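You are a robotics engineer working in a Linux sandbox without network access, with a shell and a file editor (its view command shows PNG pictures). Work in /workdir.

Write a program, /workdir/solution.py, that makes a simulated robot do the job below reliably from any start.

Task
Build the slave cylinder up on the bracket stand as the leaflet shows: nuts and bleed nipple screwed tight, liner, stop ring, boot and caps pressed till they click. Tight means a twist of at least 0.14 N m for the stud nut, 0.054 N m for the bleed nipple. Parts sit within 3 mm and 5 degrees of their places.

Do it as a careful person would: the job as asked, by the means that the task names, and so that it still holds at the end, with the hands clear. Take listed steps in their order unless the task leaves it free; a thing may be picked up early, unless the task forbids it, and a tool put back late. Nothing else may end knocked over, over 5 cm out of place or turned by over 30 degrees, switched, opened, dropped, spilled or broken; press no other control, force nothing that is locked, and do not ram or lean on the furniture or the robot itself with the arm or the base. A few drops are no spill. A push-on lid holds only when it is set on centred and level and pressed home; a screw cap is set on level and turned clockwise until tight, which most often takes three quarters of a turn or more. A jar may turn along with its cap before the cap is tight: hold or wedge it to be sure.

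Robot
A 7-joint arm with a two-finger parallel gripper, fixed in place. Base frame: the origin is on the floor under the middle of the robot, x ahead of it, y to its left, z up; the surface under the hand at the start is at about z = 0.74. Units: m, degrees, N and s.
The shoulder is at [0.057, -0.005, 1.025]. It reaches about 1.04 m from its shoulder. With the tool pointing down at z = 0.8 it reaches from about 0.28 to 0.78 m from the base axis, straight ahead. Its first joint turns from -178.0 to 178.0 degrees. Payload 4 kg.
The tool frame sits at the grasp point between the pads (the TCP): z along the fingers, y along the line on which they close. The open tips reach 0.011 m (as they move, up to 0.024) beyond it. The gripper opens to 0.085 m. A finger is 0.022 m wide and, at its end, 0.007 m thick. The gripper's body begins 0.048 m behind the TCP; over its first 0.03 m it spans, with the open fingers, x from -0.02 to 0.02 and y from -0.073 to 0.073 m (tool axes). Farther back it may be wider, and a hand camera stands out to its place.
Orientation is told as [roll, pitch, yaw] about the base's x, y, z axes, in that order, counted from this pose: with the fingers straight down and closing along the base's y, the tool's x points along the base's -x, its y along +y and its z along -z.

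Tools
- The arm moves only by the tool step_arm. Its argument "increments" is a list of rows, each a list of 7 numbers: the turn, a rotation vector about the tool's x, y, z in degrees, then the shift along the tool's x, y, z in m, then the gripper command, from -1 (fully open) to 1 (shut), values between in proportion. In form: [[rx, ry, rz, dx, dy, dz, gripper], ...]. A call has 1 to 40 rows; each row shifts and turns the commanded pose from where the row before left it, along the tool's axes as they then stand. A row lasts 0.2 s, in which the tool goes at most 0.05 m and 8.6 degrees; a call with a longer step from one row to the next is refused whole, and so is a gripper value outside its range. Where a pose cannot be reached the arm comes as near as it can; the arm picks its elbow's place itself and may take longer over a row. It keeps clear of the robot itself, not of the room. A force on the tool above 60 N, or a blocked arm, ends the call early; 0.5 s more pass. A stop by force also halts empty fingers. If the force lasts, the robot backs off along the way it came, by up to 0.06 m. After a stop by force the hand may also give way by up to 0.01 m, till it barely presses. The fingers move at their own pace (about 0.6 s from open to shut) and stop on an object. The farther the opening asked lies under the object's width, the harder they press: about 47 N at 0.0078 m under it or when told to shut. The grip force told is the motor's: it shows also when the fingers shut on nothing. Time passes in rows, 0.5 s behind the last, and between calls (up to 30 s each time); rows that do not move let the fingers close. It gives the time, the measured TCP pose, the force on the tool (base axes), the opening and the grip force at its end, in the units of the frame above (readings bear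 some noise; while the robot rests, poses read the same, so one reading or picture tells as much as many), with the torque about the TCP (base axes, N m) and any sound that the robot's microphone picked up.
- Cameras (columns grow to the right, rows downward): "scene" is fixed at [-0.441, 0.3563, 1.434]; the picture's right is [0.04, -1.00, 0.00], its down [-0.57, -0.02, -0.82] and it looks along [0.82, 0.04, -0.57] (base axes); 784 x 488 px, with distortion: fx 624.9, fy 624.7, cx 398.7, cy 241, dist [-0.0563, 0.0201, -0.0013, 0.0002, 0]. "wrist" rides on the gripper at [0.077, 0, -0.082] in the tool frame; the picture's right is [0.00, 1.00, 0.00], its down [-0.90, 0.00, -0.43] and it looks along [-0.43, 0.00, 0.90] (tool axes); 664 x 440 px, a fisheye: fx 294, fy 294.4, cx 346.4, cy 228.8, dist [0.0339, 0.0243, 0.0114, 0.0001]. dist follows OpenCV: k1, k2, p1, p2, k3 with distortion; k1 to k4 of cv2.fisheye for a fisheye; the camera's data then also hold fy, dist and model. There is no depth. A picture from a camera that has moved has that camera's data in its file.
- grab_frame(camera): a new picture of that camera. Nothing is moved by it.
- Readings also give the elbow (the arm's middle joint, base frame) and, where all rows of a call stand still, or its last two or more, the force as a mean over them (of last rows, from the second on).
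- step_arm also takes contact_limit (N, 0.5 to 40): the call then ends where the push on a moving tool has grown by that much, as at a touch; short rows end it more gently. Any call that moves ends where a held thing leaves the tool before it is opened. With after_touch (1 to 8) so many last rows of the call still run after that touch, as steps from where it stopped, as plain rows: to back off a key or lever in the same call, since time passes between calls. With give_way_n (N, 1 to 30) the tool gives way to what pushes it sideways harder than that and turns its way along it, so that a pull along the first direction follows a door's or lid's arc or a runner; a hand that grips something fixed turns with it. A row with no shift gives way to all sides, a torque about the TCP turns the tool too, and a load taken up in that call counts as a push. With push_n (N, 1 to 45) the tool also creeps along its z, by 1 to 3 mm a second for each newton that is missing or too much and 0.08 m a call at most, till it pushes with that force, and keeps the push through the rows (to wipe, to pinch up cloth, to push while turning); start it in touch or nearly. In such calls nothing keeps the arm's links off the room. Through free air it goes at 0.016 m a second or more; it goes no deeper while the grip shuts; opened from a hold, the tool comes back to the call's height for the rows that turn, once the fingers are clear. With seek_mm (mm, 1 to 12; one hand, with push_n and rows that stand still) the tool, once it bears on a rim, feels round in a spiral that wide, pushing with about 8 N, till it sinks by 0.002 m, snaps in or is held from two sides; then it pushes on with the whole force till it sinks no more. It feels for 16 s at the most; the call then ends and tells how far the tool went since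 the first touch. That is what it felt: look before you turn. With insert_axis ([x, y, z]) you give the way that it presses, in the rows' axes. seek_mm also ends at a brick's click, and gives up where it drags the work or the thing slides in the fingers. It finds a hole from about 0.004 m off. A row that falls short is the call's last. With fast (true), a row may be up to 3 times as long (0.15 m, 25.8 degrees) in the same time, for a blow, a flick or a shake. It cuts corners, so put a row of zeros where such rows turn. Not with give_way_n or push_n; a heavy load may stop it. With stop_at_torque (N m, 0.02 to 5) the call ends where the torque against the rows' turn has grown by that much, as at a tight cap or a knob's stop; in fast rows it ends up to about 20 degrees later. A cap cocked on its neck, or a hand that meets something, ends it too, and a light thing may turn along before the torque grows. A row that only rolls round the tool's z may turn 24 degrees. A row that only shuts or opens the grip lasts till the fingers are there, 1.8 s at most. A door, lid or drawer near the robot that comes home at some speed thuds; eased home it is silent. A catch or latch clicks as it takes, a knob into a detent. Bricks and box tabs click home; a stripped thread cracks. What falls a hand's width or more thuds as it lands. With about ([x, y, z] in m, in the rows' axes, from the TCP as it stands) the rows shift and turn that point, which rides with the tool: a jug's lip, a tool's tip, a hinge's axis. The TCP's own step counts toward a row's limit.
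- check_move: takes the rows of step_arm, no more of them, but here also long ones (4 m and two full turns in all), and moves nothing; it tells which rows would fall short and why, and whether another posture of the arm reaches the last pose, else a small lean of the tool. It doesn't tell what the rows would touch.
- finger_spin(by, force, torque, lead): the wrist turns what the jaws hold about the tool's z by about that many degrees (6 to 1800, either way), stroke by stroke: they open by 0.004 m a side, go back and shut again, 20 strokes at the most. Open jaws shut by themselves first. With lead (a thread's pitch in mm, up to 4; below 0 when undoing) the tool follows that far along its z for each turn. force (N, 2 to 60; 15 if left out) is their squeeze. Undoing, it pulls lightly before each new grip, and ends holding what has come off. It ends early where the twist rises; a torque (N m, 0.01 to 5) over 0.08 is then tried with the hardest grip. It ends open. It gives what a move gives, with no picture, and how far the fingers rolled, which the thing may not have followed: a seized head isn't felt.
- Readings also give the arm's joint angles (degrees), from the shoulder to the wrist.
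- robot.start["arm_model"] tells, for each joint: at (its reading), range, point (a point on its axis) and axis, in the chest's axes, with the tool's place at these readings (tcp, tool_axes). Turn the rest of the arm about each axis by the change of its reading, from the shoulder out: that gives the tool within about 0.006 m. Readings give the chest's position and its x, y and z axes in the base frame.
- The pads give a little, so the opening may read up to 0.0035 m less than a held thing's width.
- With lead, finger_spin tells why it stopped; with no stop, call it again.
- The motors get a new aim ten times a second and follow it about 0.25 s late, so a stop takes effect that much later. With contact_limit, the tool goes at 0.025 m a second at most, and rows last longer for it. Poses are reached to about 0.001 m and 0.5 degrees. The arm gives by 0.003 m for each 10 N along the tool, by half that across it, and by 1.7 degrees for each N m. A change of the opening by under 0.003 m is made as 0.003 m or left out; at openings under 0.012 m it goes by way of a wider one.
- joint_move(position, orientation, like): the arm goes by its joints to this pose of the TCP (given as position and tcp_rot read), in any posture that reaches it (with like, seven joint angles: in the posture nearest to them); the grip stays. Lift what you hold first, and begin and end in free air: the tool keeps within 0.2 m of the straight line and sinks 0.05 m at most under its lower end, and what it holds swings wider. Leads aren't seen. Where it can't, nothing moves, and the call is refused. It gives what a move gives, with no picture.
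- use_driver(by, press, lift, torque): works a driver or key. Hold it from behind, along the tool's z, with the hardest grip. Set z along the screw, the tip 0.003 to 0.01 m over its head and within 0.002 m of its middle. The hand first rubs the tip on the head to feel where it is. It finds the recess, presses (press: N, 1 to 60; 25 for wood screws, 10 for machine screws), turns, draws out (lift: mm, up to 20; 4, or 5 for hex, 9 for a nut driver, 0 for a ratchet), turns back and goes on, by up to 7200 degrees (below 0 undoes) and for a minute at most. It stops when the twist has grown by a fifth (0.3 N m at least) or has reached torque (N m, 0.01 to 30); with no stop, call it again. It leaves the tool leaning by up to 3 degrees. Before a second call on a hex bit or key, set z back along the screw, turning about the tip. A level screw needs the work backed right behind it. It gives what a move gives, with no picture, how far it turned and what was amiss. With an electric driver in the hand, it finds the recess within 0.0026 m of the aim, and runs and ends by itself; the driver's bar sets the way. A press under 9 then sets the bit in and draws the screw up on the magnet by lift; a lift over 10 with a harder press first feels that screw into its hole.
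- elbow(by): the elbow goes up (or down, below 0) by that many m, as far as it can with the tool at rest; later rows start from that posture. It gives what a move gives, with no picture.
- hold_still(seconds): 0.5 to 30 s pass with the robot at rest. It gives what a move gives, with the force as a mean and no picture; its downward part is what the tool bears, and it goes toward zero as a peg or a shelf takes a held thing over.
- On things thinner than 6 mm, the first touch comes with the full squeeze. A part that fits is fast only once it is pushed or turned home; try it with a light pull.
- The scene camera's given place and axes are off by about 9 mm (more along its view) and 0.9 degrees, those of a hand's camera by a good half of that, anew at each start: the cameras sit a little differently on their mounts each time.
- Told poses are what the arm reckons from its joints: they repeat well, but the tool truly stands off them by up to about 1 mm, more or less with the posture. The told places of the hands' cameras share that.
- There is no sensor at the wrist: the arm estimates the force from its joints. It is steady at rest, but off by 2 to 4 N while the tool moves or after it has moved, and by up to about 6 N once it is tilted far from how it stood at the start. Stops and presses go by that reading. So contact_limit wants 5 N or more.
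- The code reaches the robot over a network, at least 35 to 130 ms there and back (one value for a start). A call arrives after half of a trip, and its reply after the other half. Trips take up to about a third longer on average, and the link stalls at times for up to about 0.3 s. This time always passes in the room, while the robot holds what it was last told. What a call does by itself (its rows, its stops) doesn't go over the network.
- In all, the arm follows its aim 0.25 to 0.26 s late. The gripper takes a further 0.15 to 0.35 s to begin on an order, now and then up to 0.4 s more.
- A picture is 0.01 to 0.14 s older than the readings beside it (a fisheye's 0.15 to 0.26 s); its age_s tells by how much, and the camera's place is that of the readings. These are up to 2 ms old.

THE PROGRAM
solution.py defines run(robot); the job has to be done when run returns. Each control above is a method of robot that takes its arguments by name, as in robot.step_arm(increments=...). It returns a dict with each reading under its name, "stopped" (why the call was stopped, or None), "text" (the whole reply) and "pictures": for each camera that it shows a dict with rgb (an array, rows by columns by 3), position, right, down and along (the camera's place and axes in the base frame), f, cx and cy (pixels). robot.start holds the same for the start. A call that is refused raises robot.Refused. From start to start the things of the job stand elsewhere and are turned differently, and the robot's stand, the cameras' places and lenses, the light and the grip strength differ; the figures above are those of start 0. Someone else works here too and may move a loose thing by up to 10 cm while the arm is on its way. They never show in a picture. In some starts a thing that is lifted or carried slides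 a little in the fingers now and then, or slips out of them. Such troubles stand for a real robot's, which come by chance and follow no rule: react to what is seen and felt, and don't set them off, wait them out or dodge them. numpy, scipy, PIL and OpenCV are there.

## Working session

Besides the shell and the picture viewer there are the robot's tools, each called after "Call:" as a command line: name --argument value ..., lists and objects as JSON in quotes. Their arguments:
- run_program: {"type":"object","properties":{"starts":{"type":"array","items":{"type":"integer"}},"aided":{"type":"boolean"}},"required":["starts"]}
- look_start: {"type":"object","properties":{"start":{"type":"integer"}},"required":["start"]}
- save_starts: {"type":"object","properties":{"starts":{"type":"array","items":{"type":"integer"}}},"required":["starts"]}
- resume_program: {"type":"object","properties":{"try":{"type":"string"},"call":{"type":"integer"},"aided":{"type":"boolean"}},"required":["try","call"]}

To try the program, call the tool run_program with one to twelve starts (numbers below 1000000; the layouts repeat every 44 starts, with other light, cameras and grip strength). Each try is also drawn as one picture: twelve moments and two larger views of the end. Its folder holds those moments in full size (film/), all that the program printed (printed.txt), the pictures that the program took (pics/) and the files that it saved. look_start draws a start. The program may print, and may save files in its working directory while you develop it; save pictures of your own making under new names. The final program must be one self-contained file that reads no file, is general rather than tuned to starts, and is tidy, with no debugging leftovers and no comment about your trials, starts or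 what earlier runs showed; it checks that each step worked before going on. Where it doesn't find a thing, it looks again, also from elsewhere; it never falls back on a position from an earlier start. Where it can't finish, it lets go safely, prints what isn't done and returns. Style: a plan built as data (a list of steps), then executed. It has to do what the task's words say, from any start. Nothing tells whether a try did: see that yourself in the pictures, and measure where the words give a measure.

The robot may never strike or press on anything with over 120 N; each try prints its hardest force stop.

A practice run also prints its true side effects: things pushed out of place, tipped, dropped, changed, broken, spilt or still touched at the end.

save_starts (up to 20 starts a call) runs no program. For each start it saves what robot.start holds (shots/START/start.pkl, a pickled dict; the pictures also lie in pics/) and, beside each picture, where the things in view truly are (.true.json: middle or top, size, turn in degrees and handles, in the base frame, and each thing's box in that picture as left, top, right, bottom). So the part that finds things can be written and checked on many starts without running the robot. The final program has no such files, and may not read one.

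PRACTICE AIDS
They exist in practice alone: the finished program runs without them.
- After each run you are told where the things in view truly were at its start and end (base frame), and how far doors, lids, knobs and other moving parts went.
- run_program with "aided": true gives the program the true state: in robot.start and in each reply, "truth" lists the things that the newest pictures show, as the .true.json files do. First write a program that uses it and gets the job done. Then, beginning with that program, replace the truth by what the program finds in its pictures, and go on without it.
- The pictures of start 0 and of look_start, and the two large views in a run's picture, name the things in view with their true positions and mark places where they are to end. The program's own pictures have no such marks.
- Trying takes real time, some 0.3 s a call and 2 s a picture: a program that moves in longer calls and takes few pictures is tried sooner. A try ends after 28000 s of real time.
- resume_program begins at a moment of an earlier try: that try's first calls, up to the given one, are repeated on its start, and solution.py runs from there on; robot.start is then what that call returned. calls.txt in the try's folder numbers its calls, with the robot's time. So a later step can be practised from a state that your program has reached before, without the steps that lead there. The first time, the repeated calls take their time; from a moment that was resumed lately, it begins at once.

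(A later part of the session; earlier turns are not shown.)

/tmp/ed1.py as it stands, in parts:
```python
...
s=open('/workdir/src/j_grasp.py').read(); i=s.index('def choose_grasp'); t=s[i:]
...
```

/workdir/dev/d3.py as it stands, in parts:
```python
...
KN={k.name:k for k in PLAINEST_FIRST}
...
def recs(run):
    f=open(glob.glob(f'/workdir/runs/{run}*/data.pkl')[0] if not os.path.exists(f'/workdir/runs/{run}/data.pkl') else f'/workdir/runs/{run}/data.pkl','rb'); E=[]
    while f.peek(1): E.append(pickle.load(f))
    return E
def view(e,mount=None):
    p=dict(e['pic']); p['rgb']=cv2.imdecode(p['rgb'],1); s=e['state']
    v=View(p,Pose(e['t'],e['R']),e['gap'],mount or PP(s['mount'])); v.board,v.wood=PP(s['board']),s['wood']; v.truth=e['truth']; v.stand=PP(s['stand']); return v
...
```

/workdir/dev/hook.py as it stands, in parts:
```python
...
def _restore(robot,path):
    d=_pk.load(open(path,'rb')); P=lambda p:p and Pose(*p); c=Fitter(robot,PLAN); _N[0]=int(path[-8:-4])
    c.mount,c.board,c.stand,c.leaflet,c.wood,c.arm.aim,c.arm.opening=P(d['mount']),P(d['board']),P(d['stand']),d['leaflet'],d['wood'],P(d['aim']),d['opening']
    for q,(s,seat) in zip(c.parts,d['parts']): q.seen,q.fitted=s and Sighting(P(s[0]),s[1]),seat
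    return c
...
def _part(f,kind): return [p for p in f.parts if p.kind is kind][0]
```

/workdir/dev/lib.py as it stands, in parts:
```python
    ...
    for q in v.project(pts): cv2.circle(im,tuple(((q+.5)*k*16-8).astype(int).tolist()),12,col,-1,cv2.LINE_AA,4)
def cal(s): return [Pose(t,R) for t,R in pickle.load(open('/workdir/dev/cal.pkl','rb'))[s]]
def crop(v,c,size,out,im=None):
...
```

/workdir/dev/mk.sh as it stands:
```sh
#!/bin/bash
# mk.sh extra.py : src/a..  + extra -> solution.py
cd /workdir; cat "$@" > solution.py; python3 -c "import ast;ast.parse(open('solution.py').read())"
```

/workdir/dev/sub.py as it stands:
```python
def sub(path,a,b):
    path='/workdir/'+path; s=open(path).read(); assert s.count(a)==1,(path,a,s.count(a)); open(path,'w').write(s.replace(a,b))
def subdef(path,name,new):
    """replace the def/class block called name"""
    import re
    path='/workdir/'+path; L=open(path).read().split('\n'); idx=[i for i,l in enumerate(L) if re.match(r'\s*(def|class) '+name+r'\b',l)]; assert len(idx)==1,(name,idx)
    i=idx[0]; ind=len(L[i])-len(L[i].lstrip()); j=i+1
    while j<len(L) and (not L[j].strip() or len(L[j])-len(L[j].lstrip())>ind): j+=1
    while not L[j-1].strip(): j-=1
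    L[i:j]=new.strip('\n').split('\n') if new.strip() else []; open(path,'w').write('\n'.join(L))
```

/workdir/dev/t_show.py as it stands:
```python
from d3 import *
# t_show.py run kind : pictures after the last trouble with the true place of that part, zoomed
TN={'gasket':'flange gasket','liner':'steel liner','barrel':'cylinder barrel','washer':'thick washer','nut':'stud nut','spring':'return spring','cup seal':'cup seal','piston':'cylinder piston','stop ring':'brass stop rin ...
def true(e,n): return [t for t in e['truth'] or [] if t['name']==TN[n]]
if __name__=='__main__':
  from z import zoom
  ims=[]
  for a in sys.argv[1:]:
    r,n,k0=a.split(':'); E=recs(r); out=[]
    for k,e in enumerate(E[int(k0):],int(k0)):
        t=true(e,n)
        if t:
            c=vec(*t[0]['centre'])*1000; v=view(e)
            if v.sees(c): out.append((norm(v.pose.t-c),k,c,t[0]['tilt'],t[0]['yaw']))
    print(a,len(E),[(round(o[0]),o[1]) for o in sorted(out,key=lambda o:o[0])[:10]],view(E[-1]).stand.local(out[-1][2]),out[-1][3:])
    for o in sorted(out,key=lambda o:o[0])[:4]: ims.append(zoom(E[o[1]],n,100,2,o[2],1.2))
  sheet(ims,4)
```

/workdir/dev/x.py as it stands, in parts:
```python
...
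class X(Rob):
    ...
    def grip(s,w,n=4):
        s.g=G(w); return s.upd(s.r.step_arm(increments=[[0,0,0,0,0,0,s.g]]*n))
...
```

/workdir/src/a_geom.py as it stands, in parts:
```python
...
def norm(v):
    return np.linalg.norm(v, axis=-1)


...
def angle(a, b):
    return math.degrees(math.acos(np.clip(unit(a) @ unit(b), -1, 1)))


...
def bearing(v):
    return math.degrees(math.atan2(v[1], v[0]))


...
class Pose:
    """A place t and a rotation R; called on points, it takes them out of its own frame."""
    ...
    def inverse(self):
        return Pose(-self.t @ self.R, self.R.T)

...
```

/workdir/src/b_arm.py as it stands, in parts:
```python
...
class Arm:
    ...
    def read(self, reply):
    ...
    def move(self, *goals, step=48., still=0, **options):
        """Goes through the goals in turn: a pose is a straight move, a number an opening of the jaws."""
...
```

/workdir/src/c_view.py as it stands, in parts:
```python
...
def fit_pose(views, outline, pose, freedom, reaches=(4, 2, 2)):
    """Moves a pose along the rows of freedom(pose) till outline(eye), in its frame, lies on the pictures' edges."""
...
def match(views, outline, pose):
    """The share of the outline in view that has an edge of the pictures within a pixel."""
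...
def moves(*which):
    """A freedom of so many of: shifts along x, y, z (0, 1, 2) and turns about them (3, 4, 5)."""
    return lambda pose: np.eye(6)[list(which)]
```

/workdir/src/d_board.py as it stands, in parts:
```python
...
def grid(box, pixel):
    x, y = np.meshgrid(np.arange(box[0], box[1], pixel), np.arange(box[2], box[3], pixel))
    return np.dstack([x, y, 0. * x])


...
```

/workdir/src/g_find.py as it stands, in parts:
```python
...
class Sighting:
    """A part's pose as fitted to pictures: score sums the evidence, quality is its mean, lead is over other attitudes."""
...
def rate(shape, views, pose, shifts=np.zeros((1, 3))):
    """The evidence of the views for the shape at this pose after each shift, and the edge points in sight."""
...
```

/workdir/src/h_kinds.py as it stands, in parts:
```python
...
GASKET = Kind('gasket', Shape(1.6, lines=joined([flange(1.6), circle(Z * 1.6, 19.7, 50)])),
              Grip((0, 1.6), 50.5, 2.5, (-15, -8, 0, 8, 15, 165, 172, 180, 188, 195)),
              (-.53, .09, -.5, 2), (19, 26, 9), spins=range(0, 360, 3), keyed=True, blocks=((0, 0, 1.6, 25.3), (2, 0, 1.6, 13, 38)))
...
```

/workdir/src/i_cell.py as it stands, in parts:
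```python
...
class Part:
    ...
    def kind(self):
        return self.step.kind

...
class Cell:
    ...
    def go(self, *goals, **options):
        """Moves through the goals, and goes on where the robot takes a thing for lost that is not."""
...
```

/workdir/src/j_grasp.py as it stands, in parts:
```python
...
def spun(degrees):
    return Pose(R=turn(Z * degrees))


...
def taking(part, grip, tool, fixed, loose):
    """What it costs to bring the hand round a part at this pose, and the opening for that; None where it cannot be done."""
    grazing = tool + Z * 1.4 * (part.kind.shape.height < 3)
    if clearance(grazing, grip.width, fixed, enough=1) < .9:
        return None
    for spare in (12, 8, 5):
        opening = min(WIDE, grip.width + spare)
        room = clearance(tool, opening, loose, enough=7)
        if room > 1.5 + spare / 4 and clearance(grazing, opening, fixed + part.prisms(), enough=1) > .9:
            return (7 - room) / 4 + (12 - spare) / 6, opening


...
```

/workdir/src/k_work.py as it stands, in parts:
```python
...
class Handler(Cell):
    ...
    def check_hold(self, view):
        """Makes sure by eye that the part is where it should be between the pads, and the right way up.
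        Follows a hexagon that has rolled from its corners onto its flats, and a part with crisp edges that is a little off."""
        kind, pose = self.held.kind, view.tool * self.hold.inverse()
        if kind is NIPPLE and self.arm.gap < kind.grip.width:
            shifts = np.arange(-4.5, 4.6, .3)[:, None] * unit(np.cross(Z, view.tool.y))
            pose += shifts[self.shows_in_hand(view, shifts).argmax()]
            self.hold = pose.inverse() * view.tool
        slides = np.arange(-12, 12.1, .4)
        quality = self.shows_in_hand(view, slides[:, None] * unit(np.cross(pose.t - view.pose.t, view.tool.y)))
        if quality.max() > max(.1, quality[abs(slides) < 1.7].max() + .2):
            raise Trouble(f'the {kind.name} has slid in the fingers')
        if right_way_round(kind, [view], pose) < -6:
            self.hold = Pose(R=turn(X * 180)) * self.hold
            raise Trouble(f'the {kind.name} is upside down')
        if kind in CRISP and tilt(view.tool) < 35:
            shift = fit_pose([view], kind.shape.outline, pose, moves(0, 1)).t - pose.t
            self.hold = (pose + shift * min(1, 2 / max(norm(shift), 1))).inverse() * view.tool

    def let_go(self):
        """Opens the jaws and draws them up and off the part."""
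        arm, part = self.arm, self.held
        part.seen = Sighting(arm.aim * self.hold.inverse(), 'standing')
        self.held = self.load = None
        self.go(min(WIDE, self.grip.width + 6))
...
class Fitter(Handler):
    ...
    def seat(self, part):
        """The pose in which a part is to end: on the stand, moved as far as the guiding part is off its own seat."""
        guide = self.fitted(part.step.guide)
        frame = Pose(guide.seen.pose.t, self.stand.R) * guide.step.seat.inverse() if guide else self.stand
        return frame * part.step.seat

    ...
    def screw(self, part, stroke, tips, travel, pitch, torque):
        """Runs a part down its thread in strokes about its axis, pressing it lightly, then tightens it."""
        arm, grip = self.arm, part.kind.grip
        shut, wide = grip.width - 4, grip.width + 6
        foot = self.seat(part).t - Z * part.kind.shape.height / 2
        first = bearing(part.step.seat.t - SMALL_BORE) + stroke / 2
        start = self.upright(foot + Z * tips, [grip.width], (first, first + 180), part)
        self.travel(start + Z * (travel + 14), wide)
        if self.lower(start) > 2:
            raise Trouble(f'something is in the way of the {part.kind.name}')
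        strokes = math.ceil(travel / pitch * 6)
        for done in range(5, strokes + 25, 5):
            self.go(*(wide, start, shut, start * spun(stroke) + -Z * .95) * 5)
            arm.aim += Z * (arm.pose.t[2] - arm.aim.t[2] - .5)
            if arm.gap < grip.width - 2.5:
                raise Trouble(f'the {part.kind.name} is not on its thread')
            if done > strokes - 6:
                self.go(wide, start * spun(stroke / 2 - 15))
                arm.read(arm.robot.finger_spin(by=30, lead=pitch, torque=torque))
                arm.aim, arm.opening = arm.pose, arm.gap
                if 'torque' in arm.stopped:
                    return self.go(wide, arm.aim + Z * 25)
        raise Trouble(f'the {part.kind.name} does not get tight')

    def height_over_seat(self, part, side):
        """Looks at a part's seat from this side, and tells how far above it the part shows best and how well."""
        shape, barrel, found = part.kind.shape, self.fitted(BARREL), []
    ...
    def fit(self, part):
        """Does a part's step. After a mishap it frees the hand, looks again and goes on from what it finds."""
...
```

```bash
cd /workdir; grep -l crack runs/*/log.txt; sed -n 1,60p src/g_find.py; cd dev; cat > t_g.py <<'E'
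from t_show import *
import glob
for r in sorted(glob.glob('/workdir/runs/05[02]_start*')+glob.glob('/workdir/runs/04[2-9]_start*')):
    r=r.split('/')[-1]
    try: E=recs(r)
    except Exception: continue
    for k,e in enumerate(E):
        if e['name']=='set_in gasket' and e['state']['hold']:
            v=view(e); h=e['state']['hold']; hold=Pose(h[1],h[2]); pose=v.tool*hold.inverse()
            t=true(e,'gasket')
            sh=grid((-3,3.1,-3,3.1),.3).reshape(-1,3); ys=np.arange(-8,8.1,.5)
            R=[rate(GASKET.shape,[v],pose*spun(y),sh) for y in ys]; S=np.array([s.max()/c for s,c in R]); b=S.argmax()
            p=pose*spun(ys[b])+sh[R[b][0].argmax()]
            f=fit_pose([v],GASKET.shape.outline,p,moves(0,1,5),(2,2))
            print(r,'exp %.1f rate %.1f fit %.1f true %s'%(bearing(pose.x),bearing(p.x),bearing(f.x),t and t[0]['yaw']),'q %.2f q0 %.2f'%(S[b],S[16]),'shift',(f.t-pose.t)@pose.R)
            break
E
python t_g.py
```

```text
# ---------------------------------------------------------------- finding the parts

@dataclass
class Sighting:
    """A part's pose as fitted to pictures: score sums the evidence, quality is its mean, lead is over other attitudes."""
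    pose: Pose
    attitude: str
    score: float = 0.
    quality: float = 0.
    lead: float = 0.


FREEDOM = {'standing': moves(0, 1, 5), 'lying': lambda pose: np.vstack([moves(0, 1, 5)(pose), [0, 0, 0, *pose.z]]),
           'leaning': moves(0, 1, 2, 3, 4, 5)}


def rate(shape, views, pose, shifts=np.zeros((1, 3))):
    """The evidence of the views for the shape at this pose after each shift, and the edge points in sight."""
    score = count = 0
    for view in views:
        points, tangents = shape.outline(pose.local(view.pose.t))
        evidence, seen = view.support(pose(points), tangents @ pose.R.T, shifts)
        score, count = score + evidence, count + seen
    return score, count


def broad(supports):
    """The supports without the small holders."""
    return [p for p in supports if p[5] + min(p[6:8]) > 30]


def beneath(supports, height):
    """The supports without those that stand far above this height: a part may lie under them."""
    return [p for p in supports if p[2] < height + 30]


def colour_peaks(kind, patch, views, board, supports, count):
    """The places where the views show most of a patch of the part's colour and size: (place, how much)."""
    box, pixel = (-480, 560, -280, 190), 2.5
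    places, like, weight = board(grid(box, pixel)), 0, .3
    beside, above = distances(places, broad(supports))
    inner, outer, height = patch
    places[..., 2] += height - np.where(beside < 0, above, np.inf).min(0).reshape(places.shape[:2])
    tone = vec(*kind.tone[:2]) * (1, .45)
    for view in views:
        tones, shown = plan_view(view, view.tones, places)
        shown = shown * np.minimum(1, (300 / norm(places - view.pose.t)) ** 4)
        off = norm(tones[..., :2] * (1, .45) - tone) / norm(tone)
        like = like + shown * np.exp(-3 * off ** 2) * (tones[..., 2] > kind.tone[2]) * (tones[..., 2] < kind.tone[3])
        weight = weight + shown
    radius = norm(grid((-outer - 10, outer + 11, -outer - 10, outer + 11), pixel))
    spot, rest = (radius >= inner) & (radius <= outer), (radius < inner - 4) | ((radius > outer + 4) & (radius < outer + 10))
    response = cv2.filter2D(like / weight, -1, spot / spot.sum() - rest / rest.sum())
    peaks = []
    for _ in range(count):
        peak = places[np.unravel_index(response.argmax(), response.shape)]
        if response.max() > .05:
            peaks.append((peak, response.max()))
042_start3 exp -45.1 rate -44.6 fit -44.8 true -45.0 q 0.59 q0 0.58 shift [-0.12 -0.11  0.  ]
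042_start4 exp -45.2 rate -45.7 fit -45.5 true -45.0 q 0.73 q0 0.71 shift [ 1.21  1.06 -0.  ]
042_start8 exp -44.7 rate -45.2 fit -45.2 true -45.0 q 0.66 q0 0.56 shift [0.63 0.02 0.  ]
042_start9 exp -44.7 rate -45.2 fit -45.2 true -45.0 q 0.65 q0 0.53 shift [0.27 0.75 0.  ]
044_start0 exp -44.9 rate -45.4 fit -45.3 true -45.0 q 0.69 q0 0.66 shift [ 0.99  0.7  -0.  ]
044_start12 exp -45.1 rate -45.1 fit -45.0 true -45.0 q 0.63 q0 0.63 shift [ 0.23 -0.72 -0.  ]
044_start13 exp -89.9 rate -90.4 fit -90.1 true -90.0 q 0.56 q0 0.56 shift [-1.16 -0.65 -0.  ]
044_start15 exp -44.7 rate -44.7 fit -44.2 true -44.0 q 0.69 q0 0.69 shift [-0.57 -0.56 -0.  ]
044_start17 exp -90.3 rate -90.3 fit -90.0 true -90.0 q 0.47 q0 0.47 shift [-0.13 -1.29 -0.  ]
044_start2 exp -44.8 rate -44.8 fit -44.5 true -45.0 q 0.67 q0 0.67 shift [ 0.49  0.25 -0.  ]
044_start22 exp -44.9 rate -44.9 fit -44.8 true -45.0 q 0.59 q0 0.59 shift [ 0.85 -0.02 -0.  ]
044_start26 exp -89.8 rate -89.8 fit -89.9 true -90.0 q 0.52 q0 0.52 shift [-0.52 -0.24  0.  ]
044_start38 exp -90.0 rate -90.5 fit -90.3 true -90.0 q 0.61 q0 0.53 shift [-0.41 -0.89  0.  ]
044_start7 exp -45.1 rate -45.6 fit -45.1 true -45.0 q 0.50 q0 0.48 shift [-0.48 -1.06 -0.  ]
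044_start8 exp -44.9 rate -45.4 fit -45.2 true -45.0 q 0.77 q0 0.72 shift [0.23 0.61 0.  ]
044_start9 exp -44.9 rate -45.9 fit -45.5 true -45.0 q 0.60 q0 0.53 shift [-0.    0.83  0.  ]
045_start0 exp -44.8 rate -45.3 fit -45.0 true -45.0 q 0.73 q0 0.71 shift [ 0.8   0.34 -0.  ]
045_start11 exp -45.0 rate -45.0 fit -45.0 true -45.0 q 0.87 q0 0.87 shift [ 0.36  0.5  -0.  ]
045_start13 exp -89.9 rate -90.4 fit -90.1 true -90.0 q 0.49 q0 0.47 shift [-0.17 -0.22  0.  ]
045_start14 exp -90.1 rate -90.1 fit -90.2 true -90.0 q 0.70 q0 0.70 shift [0.3  0.39 0.  ]
045_start15 exp -45.1 rate -45.1 fit -44.9 true -45.0 q 0.73 q0 0.73 shift [ 0.39 -0.01  0.  ]
045_start2 exp -45.1 rate -45.1 fit -44.9 true -45.0 q 0.75 q0 0.75 shift [-0.46  0.05  0.  ]
045_start31 exp -44.8 rate -44.8 fit -45.0 true -45.0 q 0.62 q0 0.62 shift [ 0.78  0.75 -0.  ]
045_start38 exp -90.2 rate -90.2 fit -90.2 true -90.0 q 0.60 q0 0.60 shift [ 0.06 -0.51 -0.  ]
045_start5 exp -44.7 rate -44.2 fit -44.4 true -44.0 q 0.62 q0 0.59 shift [ 0.07 -0.56  0.  ]
045_start7 exp -45.0 rate -45.5 fit -45.2 true -45.0 q 0.48 q0 0.47 shift [ 0.12 -0.29 -0.  ]
045_start8 exp -45.0 rate -45.5 fit -45.5 true -45.0 q 0.71 q0 0.66 shift [-0.16 -0.08  0.  ]
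050_start16 exp -44.8 rate -45.3 fit -44.9 true -45.0 q 0.53 q0 0.51 shift [ 0.3  -0.52 -0.  ]
050_start18 exp -89.8 rate -89.8 fit -90.0 true -90.0 q 0.52 q0 0.52 shift [ 0.16  0.08 -0.  ]
050_start19 exp -45.2 rate -45.2 fit -45.3 true -45.0 q 0.58 q0 0.58 shift [0.17 0.21 0.  ]
050_start21 exp -45.2 rate -45.2 fit -45.1 true -45.0 q 0.61 q0 0.61 shift [-0.12  0.15 -0.  ]
050_start23 exp -44.8 rate -45.3 fit -44.9 true -45.0 q 0.61 q0 0.59 shift [ 0.38 -0.8  -0.  ]
050_start25 exp -44.8 rate -45.3 fit -45.1 true -45.0 q 0.63 q0 0.56 shift [-0.18 -0.41 -0.  ]
050_start29 exp -44.9 rate -45.4 fit -45.1 true -45.0 q 0.77 q0 0.73 shift [ 0.07  0.78 -0.  ]
050_start30 exp -44.8 rate -44.8 fit -44.8 true -45.0 q 0.73 q0 0.73 shift [ 0.19 -0.98 -0.  ]
050_start34 exp -44.8 rate -45.3 fit -44.8 true -45.0 q 0.47 q0 0.41 shift [ 0.18  0.58 -0.  ]
050_start35 exp -44.8 rate -44.8 fit -44.7 true -45.0 q 0.77 q0 0.77 shift [ 0.2  -0.01 -0.  ]
050_start41 exp -44.9 rate -44.9 fit -45.0 true -45.0 q 0.66 q0 0.66 shift [-0.46 -0.35 -0.  ]
050_start42 exp -44.9 rate -44.9 fit -45.2 true -45.0 q 0.64 q0 0.64 shift [1.03 0.21 0.  ]
052_start44 exp -44.9 rate -44.9 fit -45.2 true -45.0 q 0.63 q0 0.63 shift [0.5  0.19 0.  ]
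052_start46 exp -44.7 rate -47.2 fit -47.2 true -47.0 q 0.70 q0 0.14 shift [-0.67 -0.45  0.  ]
052_start51 exp -45.2 rate -45.2 fit -45.3 true -45.0 q 0.76 q0 0.76 shift [ 0.73 -0.48 -0.  ]
052_start56 exp -45.0 rate -45.0 fit -45.0 true -45.0 q 0.70 q0 0.70 shift [0.05 0.7  0.  ]
052_start61 exp -89.9 rate -90.4 fit -90.0 true -90.0 q 0.72 q0 0.70 shift [-0.09 -0.11 -0.  ]
052_start66 exp -44.6 rate -44.1 fit -44.4 true -44.0 q 0.76 q0 0.73 shift [ 0.24 -0.03 -0.  ]
052_start70 exp -90.0 rate -90.0 fit -89.9 true -90.0 q 0.54 q0 0.54 shift [ 0.08 -0.44  0.  ]
052_start75 exp -44.9 rate -44.4 fit -44.5 true -45.0 q 0.65 q0 0.59 shift [ 0.48 -0.1  -0.  ]
052_start76 exp -89.9 rate -89.9 fit -90.2 true -90.0 q 0.62 q0 0.62 shift [ 0.49  0.01 -0.  ]
052_start77 exp -89.8 rate -90.8 fit -91.6 true -90.0 q 0.27 q0 0.22 shift [-1.81 -0.24 -0.  ]
052_start80 exp -44.9 rate -44.9 fit -44.8 true -45.0 q 0.83 q0 0.83 shift [-0.05  0.5   0.  ]
052_start83 exp -44.8 rate -44.3 fit -44.6 true -45.0 q 0.73 q0 0.65 shift [ 0.8  -0.91  0.  ]
```

```bash
cd /workdir; cp -r src /tmp/src_bak7; cat > /tmp/e2.py <<'E'
import sys; sys.path.insert(0,'/workdir/dev')
from sub import *
sub('src/j_grasp.py',"grazing = tool + Z * 1.4 * (part.kind.shape.height < 3)","grazing = tool + Z * max(0, 3.9 - part.kind.shape.height)")
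sub('src/k_work.py','''            if done > strokes - 6:
                self.go(wide, start * spun(stroke / 2 - 15))
                arm.read(arm.robot.finger_spin(by=30, lead=pitch, torque=torque))
                arm.aim, arm.opening = arm.pose, arm.gap
                if 'torque' in arm.stopped:
                    return self.go(wide, arm.aim + Z * 25)
''','''            if done > strokes - 6:
                self.go(wide, start * spun(stroke / 2 - 15))
                arm.read(arm.robot.finger_spin(by=30, lead=pitch, torque=torque))
                arm.aim, arm.opening = arm.pose, arm.gap
            if done > strokes + 5 and 'torque' not in arm.stopped:
                self.go(wide, start, grip.width - 40 * torque, still=2)
                arm.move(*(start * spun(a) for a in range(2, stroke + 1, 2)), stop_at_torque=torque)
            if 'torque' in arm.stopped:
                return self.go(wide, arm.aim + Z * 25)
''')
sub('src/k_work.py','''        """Runs a part down its thread in strokes about its axis, pressing it lightly, then tightens it."""
''','''        """Runs a part down its thread in strokes about its axis, pressing it lightly, then tightens it.
        The spinning fingers slip over a seated hexagon that they hold by its corners, so a slow whole stroke tries it too."""
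''')
E
python /tmp/e2.py; cd dev; cat > t_g.py <<'E'
from t_show import *
import glob
for r in sorted(glob.glob('/workdir/runs/05[02]_start*')+glob.glob('/workdir/runs/04[45]_start*')):
    r=r.split('/')[-1]
    try: E=recs(r)
    except Exception: continue
    o=r
    for n in ('gasket','barrel'):
      for k,e in enumerate(E):
        if e['name']=='set_in '+n and e['state']['hold']:
            v=view(e); h=e['state']['hold']; hold=Pose(h[1],h[2]); pose=v.tool*hold.inverse()
            t=true(e,n); S=KN[n].shape
            f=fit_pose([v],S.outline,pose,moves(0,1,5),(6,4,2,2)); a,b=rate(S,[v],pose),rate(S,[v],f)
            o+=' | %s d %.1f true %.1f q %.2f>%.2f m %.2f'%(n,bearing(f.x)-bearing(pose.x),t[0]['yaw']-bearing(pose.x) if t else 99,a[0][0]/a[1],b[0][0]/b[1],match([v],S.outline,f))
            break
    print(o)
E
python t_g.py
```

```text
044_start0 | gasket d -0.4 true -0.1 q 0.17>0.69 m 0.81 | barrel d -0.9 true -0.9 q 0.04>0.34 m 0.43
044_start12 | gasket d 0.1 true 0.1 q 0.06>0.60 m 0.72 | barrel d 0.2 true -0.5 q -0.03>0.44 m 0.44
044_start13 | gasket d -0.2 true -0.1 q 0.02>0.64 m 0.72 | barrel d 0.2 true -0.5 q 0.20>0.30 m 0.43
044_start15 | gasket d 0.5 true 0.7 q 0.42>0.72 m 0.74 | barrel d 0.6 true 0.6 q 0.26>0.45 m 0.49
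044_start17 | gasket d 0.2 true 0.3 q -0.17>0.53 m 0.61 | barrel d 0.4 true 0.8 q 0.07>0.33 m 0.47
044_start2 | gasket d 0.5 true -0.2 q 0.47>0.63 m 0.69 | barrel d 0.8 true 0.1 q 0.24>0.40 m 0.51
044_start22 | gasket d 0.3 true -0.1 q 0.31>0.64 m 0.66 | barrel d 0.4 true 0.4 q 0.26>0.41 m 0.48
044_start26 | gasket d -0.2 true -0.2 q 0.32>0.54 m 0.74 | barrel d -1.2 true -0.9 q 0.12>0.36 m 0.48
044_start38 | gasket d -0.1 true 0.0 q 0.08>0.61 m 0.69
044_start7 | gasket d 0.0 true 0.1 q -0.11>0.50 m 0.72 | barrel d 0.6 true 0.2 q 0.06>0.27 m 0.41
044_start8 | gasket d -0.4 true -0.1 q 0.26>0.75 m 0.84 | barrel d 0.4 true -0.1 q 0.16>0.39 m 0.47
044_start9 | gasket d -0.5 true -0.1 q 0.00>0.59 m 0.74 | barrel d 0.0 true -0.8 q 0.15>0.41 m 0.49
045_start0 | gasket d -0.2 true -0.2 q 0.39>0.77 m 0.82 | barrel d 0.7 true 0.3 q 0.24>0.35 m 0.42
045_start11 | gasket d -0.0 true -0.0 q 0.51>0.87 m 0.84 | barrel d 1.3 true 0.3 q 0.20>0.41 m 0.44
045_start13 | gasket d -0.0 true -0.1 q 0.36>0.53 m 0.60 | barrel d -0.5 true -0.4 q 0.23>0.23 m 0.40
045_start14 | gasket d -0.0 true 0.1 q 0.47>0.68 m 0.67 | barrel d 0.2 true 0.4 q 0.10>0.34 m 0.45
045_start15 | gasket d 0.3 true 0.1 q 0.59>0.68 m 0.71 | barrel d -0.5 true -0.3 q 0.13>0.50 m 0.49
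045_start2 | gasket d 0.2 true 0.1 q 0.57>0.74 m 0.72 | barrel d 0.8 true 0.1 q 0.27>0.41 m 0.49
045_start22 | barrel d -0.2 true -0.3 q 0.41>0.40 m 0.46
045_start31 | gasket d -0.1 true -0.2 q -0.00>0.63 m 0.75 | barrel d 0.8 true -0.0 q 0.18>0.22 m 0.39
045_start38 | gasket d 0.1 true 0.2 q 0.35>0.59 m 0.66 | barrel d -2.0 true -3.2 q 0.04>0.18 m 0.36
045_start5 | gasket d 0.3 true 0.7 q 0.22>0.60 m 0.82 | barrel d 0.6 true -0.4 q 0.32>0.35 m 0.50
045_start7 | gasket d 0.0 true -0.0 q 0.36>0.47 m 0.71 | barrel d 0.4 true 0.3 q 0.16>0.34 m 0.50
045_start8 | gasket d -0.4 true -0.0 q 0.61>0.74 m 0.78 | barrel d 0.0 true 0.5 q 0.26>0.28 m 0.38
050_start16 | gasket d -0.2 true -0.2 q 0.20>0.51 m 0.68 | barrel d 0.4 true 0.0 q 0.30>0.33 m 0.42
050_start18 | gasket d -0.3 true -0.2 q 0.50>0.50 m 0.62 | barrel d -0.2 true -0.1 q 0.30>0.32 m 0.46
050_start19 | gasket d 0.1 true 0.2 q 0.53>0.51 m 0.66 | barrel d 0.7 true 0.0 q 0.31>0.31 m 0.43
050_start21 | gasket d 0.2 true 0.2 q 0.56>0.61 m 0.71 | barrel d 0.9 true 0.3 q 0.29>0.30 m 0.42
050_start23 | gasket d -0.1 true -0.2 q 0.14>0.62 m 0.66 | barrel d -0.1 true 0.3 q 0.13>0.37 m 0.43
050_start25 | gasket d -0.3 true -0.2 q 0.32>0.62 m 0.76 | barrel d 0.1 true -0.1 q 0.22>0.24 m 0.39
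050_start29 | gasket d -0.3 true -0.1 q 0.07>0.77 m 0.79 | barrel d 0.3 true -0.0 q 0.25>0.34 m 0.42
050_start30 | gasket d -0.1 true -0.2 q -0.14>0.70 m 0.73 | barrel d -0.6 true 0.5 q 0.30>0.33 m 0.44
050_start34 | gasket d -0.1 true -0.2 q 0.19>0.42 m 0.55 | barrel d 0.8 true 0.2 q 0.26>0.34 m 0.45
050_start35 | gasket d 0.2 true -0.2 q 0.77>0.77 m 0.87 | barrel d 0.6 true 0.3 q 0.16>0.36 m 0.52
050_start41 | gasket d -0.1 true -0.1 q 0.50>0.72 m 0.73 | barrel d 0.7 true 0.2 q 0.05>0.31 m 0.33
050_start42 | gasket d -0.3 true -0.1 q 0.36>0.70 m 0.76 | barrel d 0.7 true 0.2 q 0.27>0.28 m 0.41
052_start44 | gasket d -0.3 true -0.1 q 0.51>0.58 m 0.78 | barrel d 0.9 true 0.3 q 0.19>0.32 m 0.45
052_start46 | gasket d -2.4 true -2.3 q -0.04>0.68 m 0.67
052_start51 | gasket d -0.1 true 0.2 q 0.32>0.67 m 0.65 | barrel d 0.5 true 0.2 q 0.22>0.37 m 0.48
052_start56 | gasket d -0.0 true -0.0 q 0.29>0.69 m 0.70 | barrel d 0.8 true 0.1 q 0.30>0.42 m 0.53
052_start61 | gasket d -0.0 true -0.1 q 0.70>0.73 m 0.72 | barrel d -1.1 true -1.0 q 0.27>0.40 m 0.55
052_start66 | gasket d 0.2 true 0.6 q 0.73>0.72 m 0.76 | barrel d 0.2 true 0.1 q 0.41>0.43 m 0.47
052_start70 | gasket d 0.1 true 0.0 q 0.39>0.47 m 0.68 | barrel d 0.3 true 0.1 q 0.27>0.32 m 0.45
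052_start75 | gasket d 0.1 true -0.1 q 0.53>0.72 m 0.74 | barrel d 0.5 true 0.3 q 0.07>0.45 m 0.50
052_start76 | gasket d -0.3 true -0.1 q 0.55>0.65 m 0.73 | barrel d 0.6 true 0.2 q 0.27>0.37 m 0.50
052_start77 | gasket d -2.3 true -0.2 q -0.17>0.05 m 0.33 | barrel d -0.2 true 0.2 q 0.27>0.30 m 0.46
052_start80 | gasket d 0.1 true -0.1 q 0.46>0.82 m 0.85 | barrel d 0.9 true 0.2 q 0.38>0.45 m 0.42
052_start83 | gasket d 0.2 true -0.2 q 0.02>0.77 m 0.81 | barrel d -0.3 true -0.0 q 0.23>0.42 m 0.48
```

```bash
cd /workdir; cat > /tmp/e3.py <<'E'
import sys; sys.path.insert(0,'/workdir/dev')
from sub import *
sub('src/k_work.py','''            self.hold = (pose + shift * min(1, 2 / max(norm(shift), 1))).inverse() * view.tool
''','''            self.hold = (pose + shift * min(1, 2 / max(norm(shift), 1))).inverse() * view.tool
        if kind.keyed:
            turned = fit_pose([view], kind.shape.outline, pose, moves(0, 1, 5), (6, 4, 2, 2))
            score, count = rate(kind.shape, [view], turned)
            if angle(turned.x, pose.x) > 1.5 and score[0] > .15 * count:
                self.hold = turned.inverse() * view.tool
''')
sub('src/k_work.py','''        Follows a hexagon that has rolled from its corners onto its flats, and a part with crisp edges that is a little off."""''',
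'''        Follows a hexagon that has rolled from its corners onto its flats, a part with crisp edges that is a little off,
        and a keyed part that has turned."""''')
E
python /tmp/e3.py; grep -n -B6 -A6 "force on the tool" runs/052_start75/log.txt | grep -B6 -A6 "!" | cut -c1-200 | head -40; echo; dev/G 052_start83 "tb bleed" 22 0 200; for r in runs/052_start*; do echo -n "$(basename $r) "; dev/G $(basename $r) "set_in liner" 14 | grep -E "lower short|level" | awk '{printf "%s ", ($2=="lower")?$4:$2}'; echo; done
```

```text
13-  44    101 inspect liner True standing [-185.4   29.     8. ] tilt 0 q 0.71 lead 323 err [ 0.2  0.2 -0.4] 0 cpu 0 pic 11
14-  44    101 grasp_for liner skew0 cost 2.4 tilt 0->0 open 85 drop 7.3 cpu 3 pic 11
15-  50    114 lower  short 0.0 tip [-185.7   29.1   11.9] tilt 0 gap 85.1 sq 0 F [-0.4 -2.2  1.6]   cpu 0 pic 12
16-  52    117 take liner tip [-185.6   29.    33.9] tilt 0 gap 79.2 sq 47 F [ 1.  -1.4 -1.9]   cpu 0 pic 12
17-  56    123 take_bearings liner True stand [-0.1 -0.1  0. ] match 0.57 seat [-0. -0.  0.] INHAND [ 0.9 -0.3  0. ] tilt 0/0 cpu 0 pic 13
18:  59    131 lower  short 4.9 tip [-25.3  -2.7  73.7] tilt 0 gap 79.2 sq 47 F [-1.2  0.2 -0.2] ow 4: the force on the tool   cpu 0 pic 13
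19-  60    131    ! step_arm stopped in row 5: it sank and bears again, or is held from two sides; the commanded pose is now the measured one None
20-  60    138 work_in  short 0.9 of 1.9 tip [-26.1  -3.2  69.7] tilt 1 gap 79.2 sq 47 F [-0.2  0.8  2.1] ow 5: it sank and bears agai  cpu 0 pic 13
21-  62    140 set_in liner tip [-26.   -2.7  90. ] tilt 1 gap 85.1 sq 0 F [-0.2  1.1  0.3]   cpu 0 pic 13
22:  67    155 lower  short 16.8 tip [-25.7  -3.2  81.5] tilt 0 gap 65.1 sq 0 F [-0.8 -1.   1.8] ow 5: the force on the tool   cpu 0 pic 13
23:  68    156 lower  short 12.8 tip [-25.3  -3.1  81.5] tilt 0 gap 65.1 sq 0 F [ 0.2 -1.3  0.4] ow 5: the force on the tool   cpu 0 pic 13
24-  75    163 bear_down  tip [-22.   -1.9  80. ] tilt 2 gap 67.3 sq 7 F [ 1.7 -5.2 17.8]   cpu 0 pic 13
25:  79    172 lower  short 17.1 tip [-25.3  -3.3  81.8] tilt 0 gap 65.1 sq 0 F [-1.  -1.   2.4] ow 5: the force on the tool   cpu 0 pic 13
26:  80    174 lower  short 12.9 tip [-24.9  -3.3  81.6] tilt 0 gap 65.1 sq 0 F [0.2 0.7 2.3] ow 6: the force on the tool   cpu 0 pic 13
27:  93    186    ! step_arm stopped in row 2: the force on the tool passed its limit at 60 N (the readings are from after the stop); the commanded pose is now the measured one None
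28:  93    187 bear_down  tip [-29.6  -5.   68.5] tilt 1 gap 65.5 sq 0 F [ 1.2 -1.2  2.5] ow 2: the force on the tool   cpu 0 pic 13
29:  98    205 lower  short 4.4 tip [-25.4  -3.1  69.1] tilt 0 gap 65.1 sq 1 F [ 0.1 -1.4  2.4] ow 5: the force on the tool   cpu 0 pic 13
30-  99    206 level liner tip [-25.5  -4.4 103.1] tilt 0 gap 65.1 sq 0 F [-0.8 -2.4 -0.2]   cpu 0 pic 13
31: 102    214 lower  short 20.2 tip [-25.1  -3.2  68.9] tilt 0 gap 65.1 sq 0 F [-1.2  0.   2. ] ow 5: the force on the tool   cpu 0 pic 13
32- 113    224    ! step_arm stopped in row 2: the held thing left the tool; the commanded pose is now the measured one snap
33- 113    227 bear_down  tip [-25.3  -3.1  68. ] tilt 0 gap 63.3 sq 1 F [-1.3 -1.6  6. ] ow 2: the held thing left th  cpu 0 pic 13
34- 114    228 push  True short 19.8 F [-1.4 -0.2 -0.8] cpu 0 pic 13
35- 114    228 press liner tip [-25.7  -3.5  87. ] tilt 0 gap 65.9 sq 0 F [-1.4 -0.2 -0.8]   cpu 0 pic 13
36- 116    230 take_bearings liner True stand [0.1 0.  0. ] match 0.47 seat [ 0. -0.  0.]  cpu 0 pic 14
37- 116    230 height_over_seat liner dz -1 q 1.07 true [ 0.5  0.4 -0.6] 0 cpu 0 pic 14
--
--
140- 342    930 take stop ring tip [ 448.6 -150.1   30.4] tilt 6 gap 28.9 sq 38 F [-0.1 -1.4 -0.8]   cpu 0 pic 45
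141- 346    935 take_bearings stop ring True stand [ 0.2 -0.3  0. ] match 0.42 seat [ 0.2 -0.1  0. ] INHAND [ 0.6 -0.5  0.9] tilt 2/0 cpu 0 pic 46
142- 348    940 lower  short 0.0 tip [ 91.5  -0.2 106.3] tilt 30 gap 28.9 sq 38 F [-2.4  1.1  2. ]   cpu 0 pic 46
143- 348    940 work_in  short 0.4 of 1.4 tip [ 91.5  -0.2 106.3] tilt 30 gap 28.9 sq 38 F [-2.4  1.1  2. ]   cpu 0 pic 46
144- 350    943 set_in stop ring tip [ 91.2  -0.4 122.6] tilt 30 gap 34.8 sq 0 F [-1.2  1.3  0. ]   cpu 0 pic 46
145: 355    954 lower  short 21.6 tip [ 85.7  -3.  104.6] tilt 0 gap 0.0 sq 39 F [ 0.4 -2.   2.4] ow 5: the force on the tool   cpu 0 pic 46
146- 365    963    ! step_arm None snap
147- 365    964 bear_down  tip [ 85.4  -3.  103.1] tilt 0 gap 0.0 sq 38 F [-4.4 -5.7 28.9]   cpu 0 pic 46
148- 366    965 push  True short 20.1 F [-0.5 -1.8 -0.8] cpu 0 pic 46
149- 366    965 press stop ring tip [ 85.5  -5.  122.7] tilt 0 gap 0.0 sq 38 F [-0.5 -1.8 -0.8]   cpu 0 pic 46
150- 368    967 take_bearings stop ring True stand [-0.2  0.   0. ] match 0.40 seat [ 0.2 -0.2  0. ]  cpu 0 pic 47
151- 368    967 height_over_seat stop ring dz 1 q 0.84 true [ 0.7  0.5 -0.4] 0 cpu 0 pic 47
--

384 tb bleed nipple True m 0.39 seat [0.1 -0.2 0.] INHAND [0.4 0.3 -1.3] tilt 1/0 p56
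386 lower short 0.0 tip [86.3 -36.6 99.4] tilt 80 gap 12.0 sq 35 F [3.2 1.1 1.2] p56
386 work_in short 0.1 of 1.8 tip [86.3 -36.6 99.4] tilt 80 gap 12.0 sq 35 F [3.2 1.1 1.2] p56
388 set_in bleed nipple tip [86. -36.9 120.4] tilt 80 gap 18.9 sq 0 F [0.4 0.4 -1.5] p56
392 lower short 0.0 tip [85.9 -36. 89.9] tilt 0 gap 18.9 sq 0 F [-0.8 0.5 2.4] p56
400 ! finger_spin the twist at the wrist rose to the torque asked for None
401 screw bleed nipple tip [86.3 -36.2 114.7] tilt 0 gap 20.7 sq 0 F [0. -0.8 -1.9] p56
409 inspect red cap True standing [388.2 64. 6.3] tilt 0 q 0.71 lead 14 err [2.2 0.6 -0.1] 0 p58
409 grasp_for red cap skew0 cost 6.0 tilt 10->10 open 20 drop 2.0 p58
415 lower short 0.0 tip [393.1 71.8 3.8] tilt 10 gap 20.1 sq 0 F [-1.2 -0.4 1.8] p59
421 tb red cap True m 0.42 seat [0.1 -0.2 0.] INHAND [-0.3 0.9 1.2] tilt 1/0 p60
423 lower short 0.0 tip [77.4 -35.9 103.6] tilt 10 gap 12.3 sq 22 F [0.2 -0.4 3.7] p60
423 work_in short 1.0 of 7.2 tip [77.4 -35.9 103.6] tilt 10 gap 12.3 sq 22 F [0.2 -0.4 3.7] p60
425 set_in red cap tip [77.5 -37. 122.2] tilt 10 gap 18.9 sq 0 F [2.1 -0.6 -1.1] p60
430 lower short 20.7 tip [85.7 -36.7 110.7] tilt 0 gap 0.0 sq 48 F [-1.1 -0.4 2.1] STOP p60
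437 ! step_arm None snap
438 push True short 19.2 F [0. 1.6 0.8] p60
440 tb red cap True m 0.49 seat [0.1 -0.2 0.] p61
440 hos red cap dz -1 q 0.78 true [0.8 0.9 0.2] 0 p61
443 inspect rod True standing [354. 45.3 37.] tilt 0 q 0.36 lead 35 err [2.4 0.2 0.2] 0 p62
443 grasp_for rod skew0 cost 1.1 tilt 20->20 open 20 drop 1.0 p62
448 lower short 0.0 tip [354.1 49.7 52.7] tilt 20 gap 20.4 sq 0 F [1.6 -1.4 1.7] p63
454 tb rod True m 0.46 seat [-0.1 0. 0.] INHAND [1.2 -0.9 1.5] tilt 0/0 p64
052_start44 18.0 14.0 18.0 14.5 14.8 10.9 4.9 level 21.0 
052_start46 
052_start51 15.5 11.7 5.9 level 22.2 0.0 
052_start56 4.6 level 20.7 0.0 0.0 
052_start61 4.9 level 20.8 0.0 0.0 
052_start66 4.5 level 20.8 0.0 0.0 
052_start70 4.6 level 20.7 0.0 0.0 
052_start75 16.8 12.8 17.1 12.9 4.4 level 20.2 
052_start76 4.2 level 20.4 0.0 0.0 
052_start77 4.6 level 20.5 0.0 0.0 
052_start80 4.7 level 20.7 0.0 0.0 
052_start83 3.7 level 20.0 0.0 0.0 
```

```bash
cd /workdir; cat > exp/gask.py <<'E'
def run(robot):
    c=_restore(robot,'/workdir/runs/052_start46/state0021.pkl'); c.arm.aim=c.arm.pose; c.arm.opening=c.arm.gap
    part=_part(c,GASKET); part.seen,part.handled=Sighting(c.seat(part),'standing'),True
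    try: c.fit(part)
    except Trouble as e: print('Stopped',e)
E
dev/mk.sh src/*.py dev/hook.py exp/gask.py; sed -n 140,280p src/i_cell.py
```

```text
        costs = tilts / 25 + np.arccos(np.clip(LOOKS[:, :, 0] @ self.arm.aim.x, -1, 1)) / 3
        if side is not None:
            costs += 5 * np.arccos(np.clip(toward @ unit(side), -1, 1))
        for farther in (0, 20, 45, 80, 130, 200):
            options += [(cost + farther / 25, R, standoff + farther) for cost, R in zip(costs, LOOKS)]
        for _, R, distance in sorted(options, key=lambda option: option[0]):
            pose = Pose(target - R[:, 2] * distance, R)
            if posture(pose) is not None and in_sight(pose(CAMERA), target, screens) and clearance(pose, WIDE, prisms, self.load) > 12:
                return pose
        return None

    def look_down(self, frame, x, y, height, side):
        """A picture from high above a place of the frame, the camera toward side."""
        pose = raised(Pose(frame((x, y, height)), axes(-Z, frame.R @ heading(side))), 0)
        if pose is None:
            pose = raised(Pose(frame((x, y, height)), axes(-Z, frame.R @ heading(side / 2))), 0)
        if self.leaflet:
            self.travel(pose, WIDE if self.load is None else None)
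        elif self.arm.swing(pose):
            self.go(WIDE, pose)
        else:
            raise Trouble('there is no way to a view of the bench')
        return self.look()

    def survey(self):
        """Finds the stand, calibrates the camera on board and stand, and looks for all parts."""
        arm = self.arm
        stand, _ = locate_stand(View(arm.reply['pictures']['wrist'], arm.pose, arm.gap, self.mount))
        for attempt in range(6):
            side = min((0, 180), key=lambda b: angle(stand.R @ heading(b), arm.pose.x))
            view = self.look_down(stand, 30, -60, 280, side)
            expected, (stand, share) = stand, locate_stand(view)
            if share > .15 and norm(stand.t - expected.t) < 40:
                break
            if share < .1:
                stand = Pose((*heading(50 - 50 * (attempt % 3))[:2] * 550, BOARD_LEVEL), turn(Z * (-40 - 50 * (attempt % 3))))
        else:
            raise Trouble('the stand is not to be seen')
        views = [view] + [self.look_down(stand, *place) for place in SURVEY]
        self.mount, self.board, self.stand = calibrate(views, self.mount, None, stand)
        if min(match(views, board_edges, self.board), match(views, stand_edges, self.stand)) < .45:
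            raise Trouble('board and stand do not fit their outlines')
        self.wood = wood_colour(views, self.board)
        for view in views:
            view.board, view.wood = self.board, self.wood
        self.leaflet = locate_leaflet(views, self.board)
        for part in sorted(self.parts, key=lambda part: PLAINEST_FIRST.index(part.kind)):
            part.seen = self.search(part, views)

    def move_stand(self, stand):
        for part in self.parts:
            if part.fitted:
                part.seen.pose = stand * self.stand.inverse() * part.seen.pose
        self.stand = stand


    def find_stand(self):
        """Looks for the stand anew from high above."""
        for side in (0, 180, 90, -90):
            view = self.look_down(self.stand, 30, -60, 280, side)
            stand = sought(view, self.mounted_edges, locate_stand(view)[0], 15)
            if match([view], self.mounted_edges, stand) > .4:
                return self.move_stand(stand + Z * (self.board.t[2] - stand.t[2]))
        raise Trouble('the stand is not to be seen')

    def search(self, part, views):
        """The best sighting of the part in the views, at a place that no other part takes."""
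        kind, supports, found = part.kind, self.supports(), []
        taken = [p for other in self.parts if other is not part and other.seen for p in other.prisms()] + [self.leaflet]

        def free(place):
            return np.maximum(*distances(place, taken)).min() > -1 and all(norm((place - old)[:2]) > 15 for old in part.mistaken)

        def leads(patch):
            peaks = colour_peaks(kind, patch, views, self.board, supports, 6)
            if part.handled:
                low = colour_peaks(kind, patch, views, self.board, beneath(supports, BOARD_LEVEL), 6)
                peaks += [peak for peak in low if all(norm(peak[0] - other[0]) > 4 for other in peaks)]
            peaks = sorted((peak for peak in peaks if free(peak[0] - 3 * Z)), key=lambda peak: -peak[1])[:7]
            return [(10, *peak) for peak in peaks] + [(10 + kind.shape.height / 3, *peak) for peak in peaks[:1]]

        toppled = leads((0, 4, 6)) if kind is ROD and part.handled else []
        for reach, peak, likeness in [(35, *lead[1:]) for lead in toppled[:3]] + leads(kind.patch):
            showing = sorted((view for view in views if view.sees(peak)), key=lambda view: norm(view.pose.t - peak))
            showing = [view for view in showing if not part.handled or in_sight(view.pose.t, peak, supports + taken)] or showing
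            seen = showing and examine(kind, showing[:3], peak, reach, supports, None, part.handled)
            if seen and seen.quality > kind.plain - .1 and (not part.handled or free(seen.pose.t)):
                found.append((seen.quality + 2 * likeness, seen))
                if seen.quality > 2 * kind.plain + .05:
                    break
        return max(found, key=lambda pair: pair[0], default=(0, None))[1]

    def find(self, part):
        """Looks for a part: around its last place, then all over the bench from two sets of viewpoints."""
        rounds = [SURVEY, SURVEY_AGAIN]
        if part.seen:
            x, y, _ = self.board.local(part.seen.pose.t)
            rounds.insert(0, [(x, min(y, 0), 150, side) for side in (0, 90, 180)])
        part.seen = None
        for places in rounds:
            views = [self.look_down(self.board, *place) for place in places]
            part.seen = self.search(part, views)
            if part.seen:
                return
        part.mistaken = []
        raise Lost(f'the {part.kind.name} is not to be seen')

    def inspect(self, part):
        """Looks at a part from near, and from more sides till it is plain how it rests. False if it is not there."""
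        kind, views = part.kind, []
        along = unit(part.seen.pose.z * (1, 1, 0) + 1e-3 * self.arm.aim.x)
        first = None if part.seen.attitude == 'standing' else along + Z
        for side in (first, Z - along, np.cross(along, Z) + Z / 2, np.cross(Z, along) + Z / 2):
            top = part.seen.pose.t + Z * max(0, kind.shape.height / 2 - 15)
            pose = self.viewpoint(top, side, 45, past=[part])
            if pose is None:
                return False
            self.travel(pose, WIDE)
            views.append(self.look())
            seen = examine(kind, views, part.seen.pose.t, 6, self.supports(), part.laid, part.handled)
            if seen.quality >= kind.plain:
                part.seen = seen
                if seen.lead > 10 and (len(views) > 1 or seen.attitude == 'standing' and not on_bracket(seen.pose.t)):
                    break
            elif len(views) > 1 and seen.quality < kind.plain - .15:
                break
        return seen.quality >= kind.plain

    def locate(self, part):
        """Makes sure where a part is and how it rests."""
        for searched in range(5):
            if part.seen and part.seen.attitude != 'fallen':
                if self.inspect(part):
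                    return
                if searched:
                    part.mistaken.append(part.seen.pose.t)
            part.laid = None
            self.find(part)
        raise Lost(f'the {part.kind.name} is not to be made out')
```

Call:
resume_program --try "052_start46" --call 71 --aided true

```text
start 46: the program ran to its end; ended at 777 s after 234 calls; force stops 0; side effects: slave gasket is still touched; picture: runs/057_start46/film.png
truly, at the start (base frame, m): flange gasket middle [0.199, 0.769, 0.761], turned -45.0 degrees; cylinder barrel middle [0.205, 0.606, 0.793], turned -45.0 degrees; thick washer middle [0.12, 0.707, 0.761], turned -45.0 degrees; thick washer middle [0.156, 0.672, 0.761], turned -45.0 degrees; return spring middle [0.53, 0.389, 0.769], turned 60.0 degrees; cup seal middle [0.588, 0.333, 0.757], turned -65.0 degrees; cylinder piston middle [0.634, 0.181, 0.765], turned 103.0 degrees; clutch rod middle [0.672, 0.311, 0.789], turned -45.0 degrees; steel liner middle [0.279, 0.682, 0.76], turned -45.0 degrees; stud nut middle [0.081, 0.668, 0.763], turned -45.0 degrees; stud nut middle [0.117, 0.633, 0.763], turned -45.0 degrees; brass stop ring middle [0.704, 0.287, 0.756], turned -14.0 degrees; bleed nipple middle [0.525, 0.293, 0.758], turned -156.0 degrees; red dust cap middle [0.515, 0.165, 0.758], turned -25.0 degrees; rubber boot middle [0.657, 0.363, 0.77], turned 149.0 degrees; blue rod tip middle [0.727, 0.223, 0.748], turned 46.0 degrees
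truly, at the end (base frame, m): flange gasket middle [0.455, 0.471, 0.824], turned -58.0 degrees; cylinder barrel middle [0.205, 0.606, 0.793], turned -45.0 degrees; thick washer middle [0.12, 0.707, 0.761], turned -45.0 degrees; thick washer middle [0.156, 0.672, 0.761], turned -45.0 degrees; return spring middle [0.53, 0.389, 0.769], turned 60.0 degrees; cup seal middle [0.588, 0.333, 0.757], turned -65.0 degrees; cylinder piston middle [0.634, 0.181, 0.765], turned 103.0 degrees; clutch rod middle [0.672, 0.311, 0.789], turned -45.0 degrees; steel liner middle [0.279, 0.682, 0.76], turned -45.0 degrees; stud nut middle [0.081, 0.668, 0.763], turned -45.0 degrees; stud nut middle [0.117, 0.633, 0.763], turned -45.0 degrees; brass stop ring middle [0.704, 0.287, 0.756], turned -14.0 degrees; bleed nipple middle [0.525, 0.293, 0.758], turned -156.0 degrees; red dust cap middle [0.515, 0.165, 0.758], turned -25.0 degrees; rubber boot middle [0.657, 0.363, 0.77], turned 149.0 degrees; blue rod tip middle [0.727, 0.223, 0.748], turned 46.0 degrees
Mishap: the gasket is not gripped.
Mishap: the gasket is not gripped.
Mishap: the gasket is not gripped.
Mishap: the gasket is not gripped.
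Mishap: the gasket is not gripped.
Mishap: the gasket is not gripped.
Mishap: the gasket is not gripped.
Mishap: the gasket is not gripped.
Stopped the gasket could not be fitted
```

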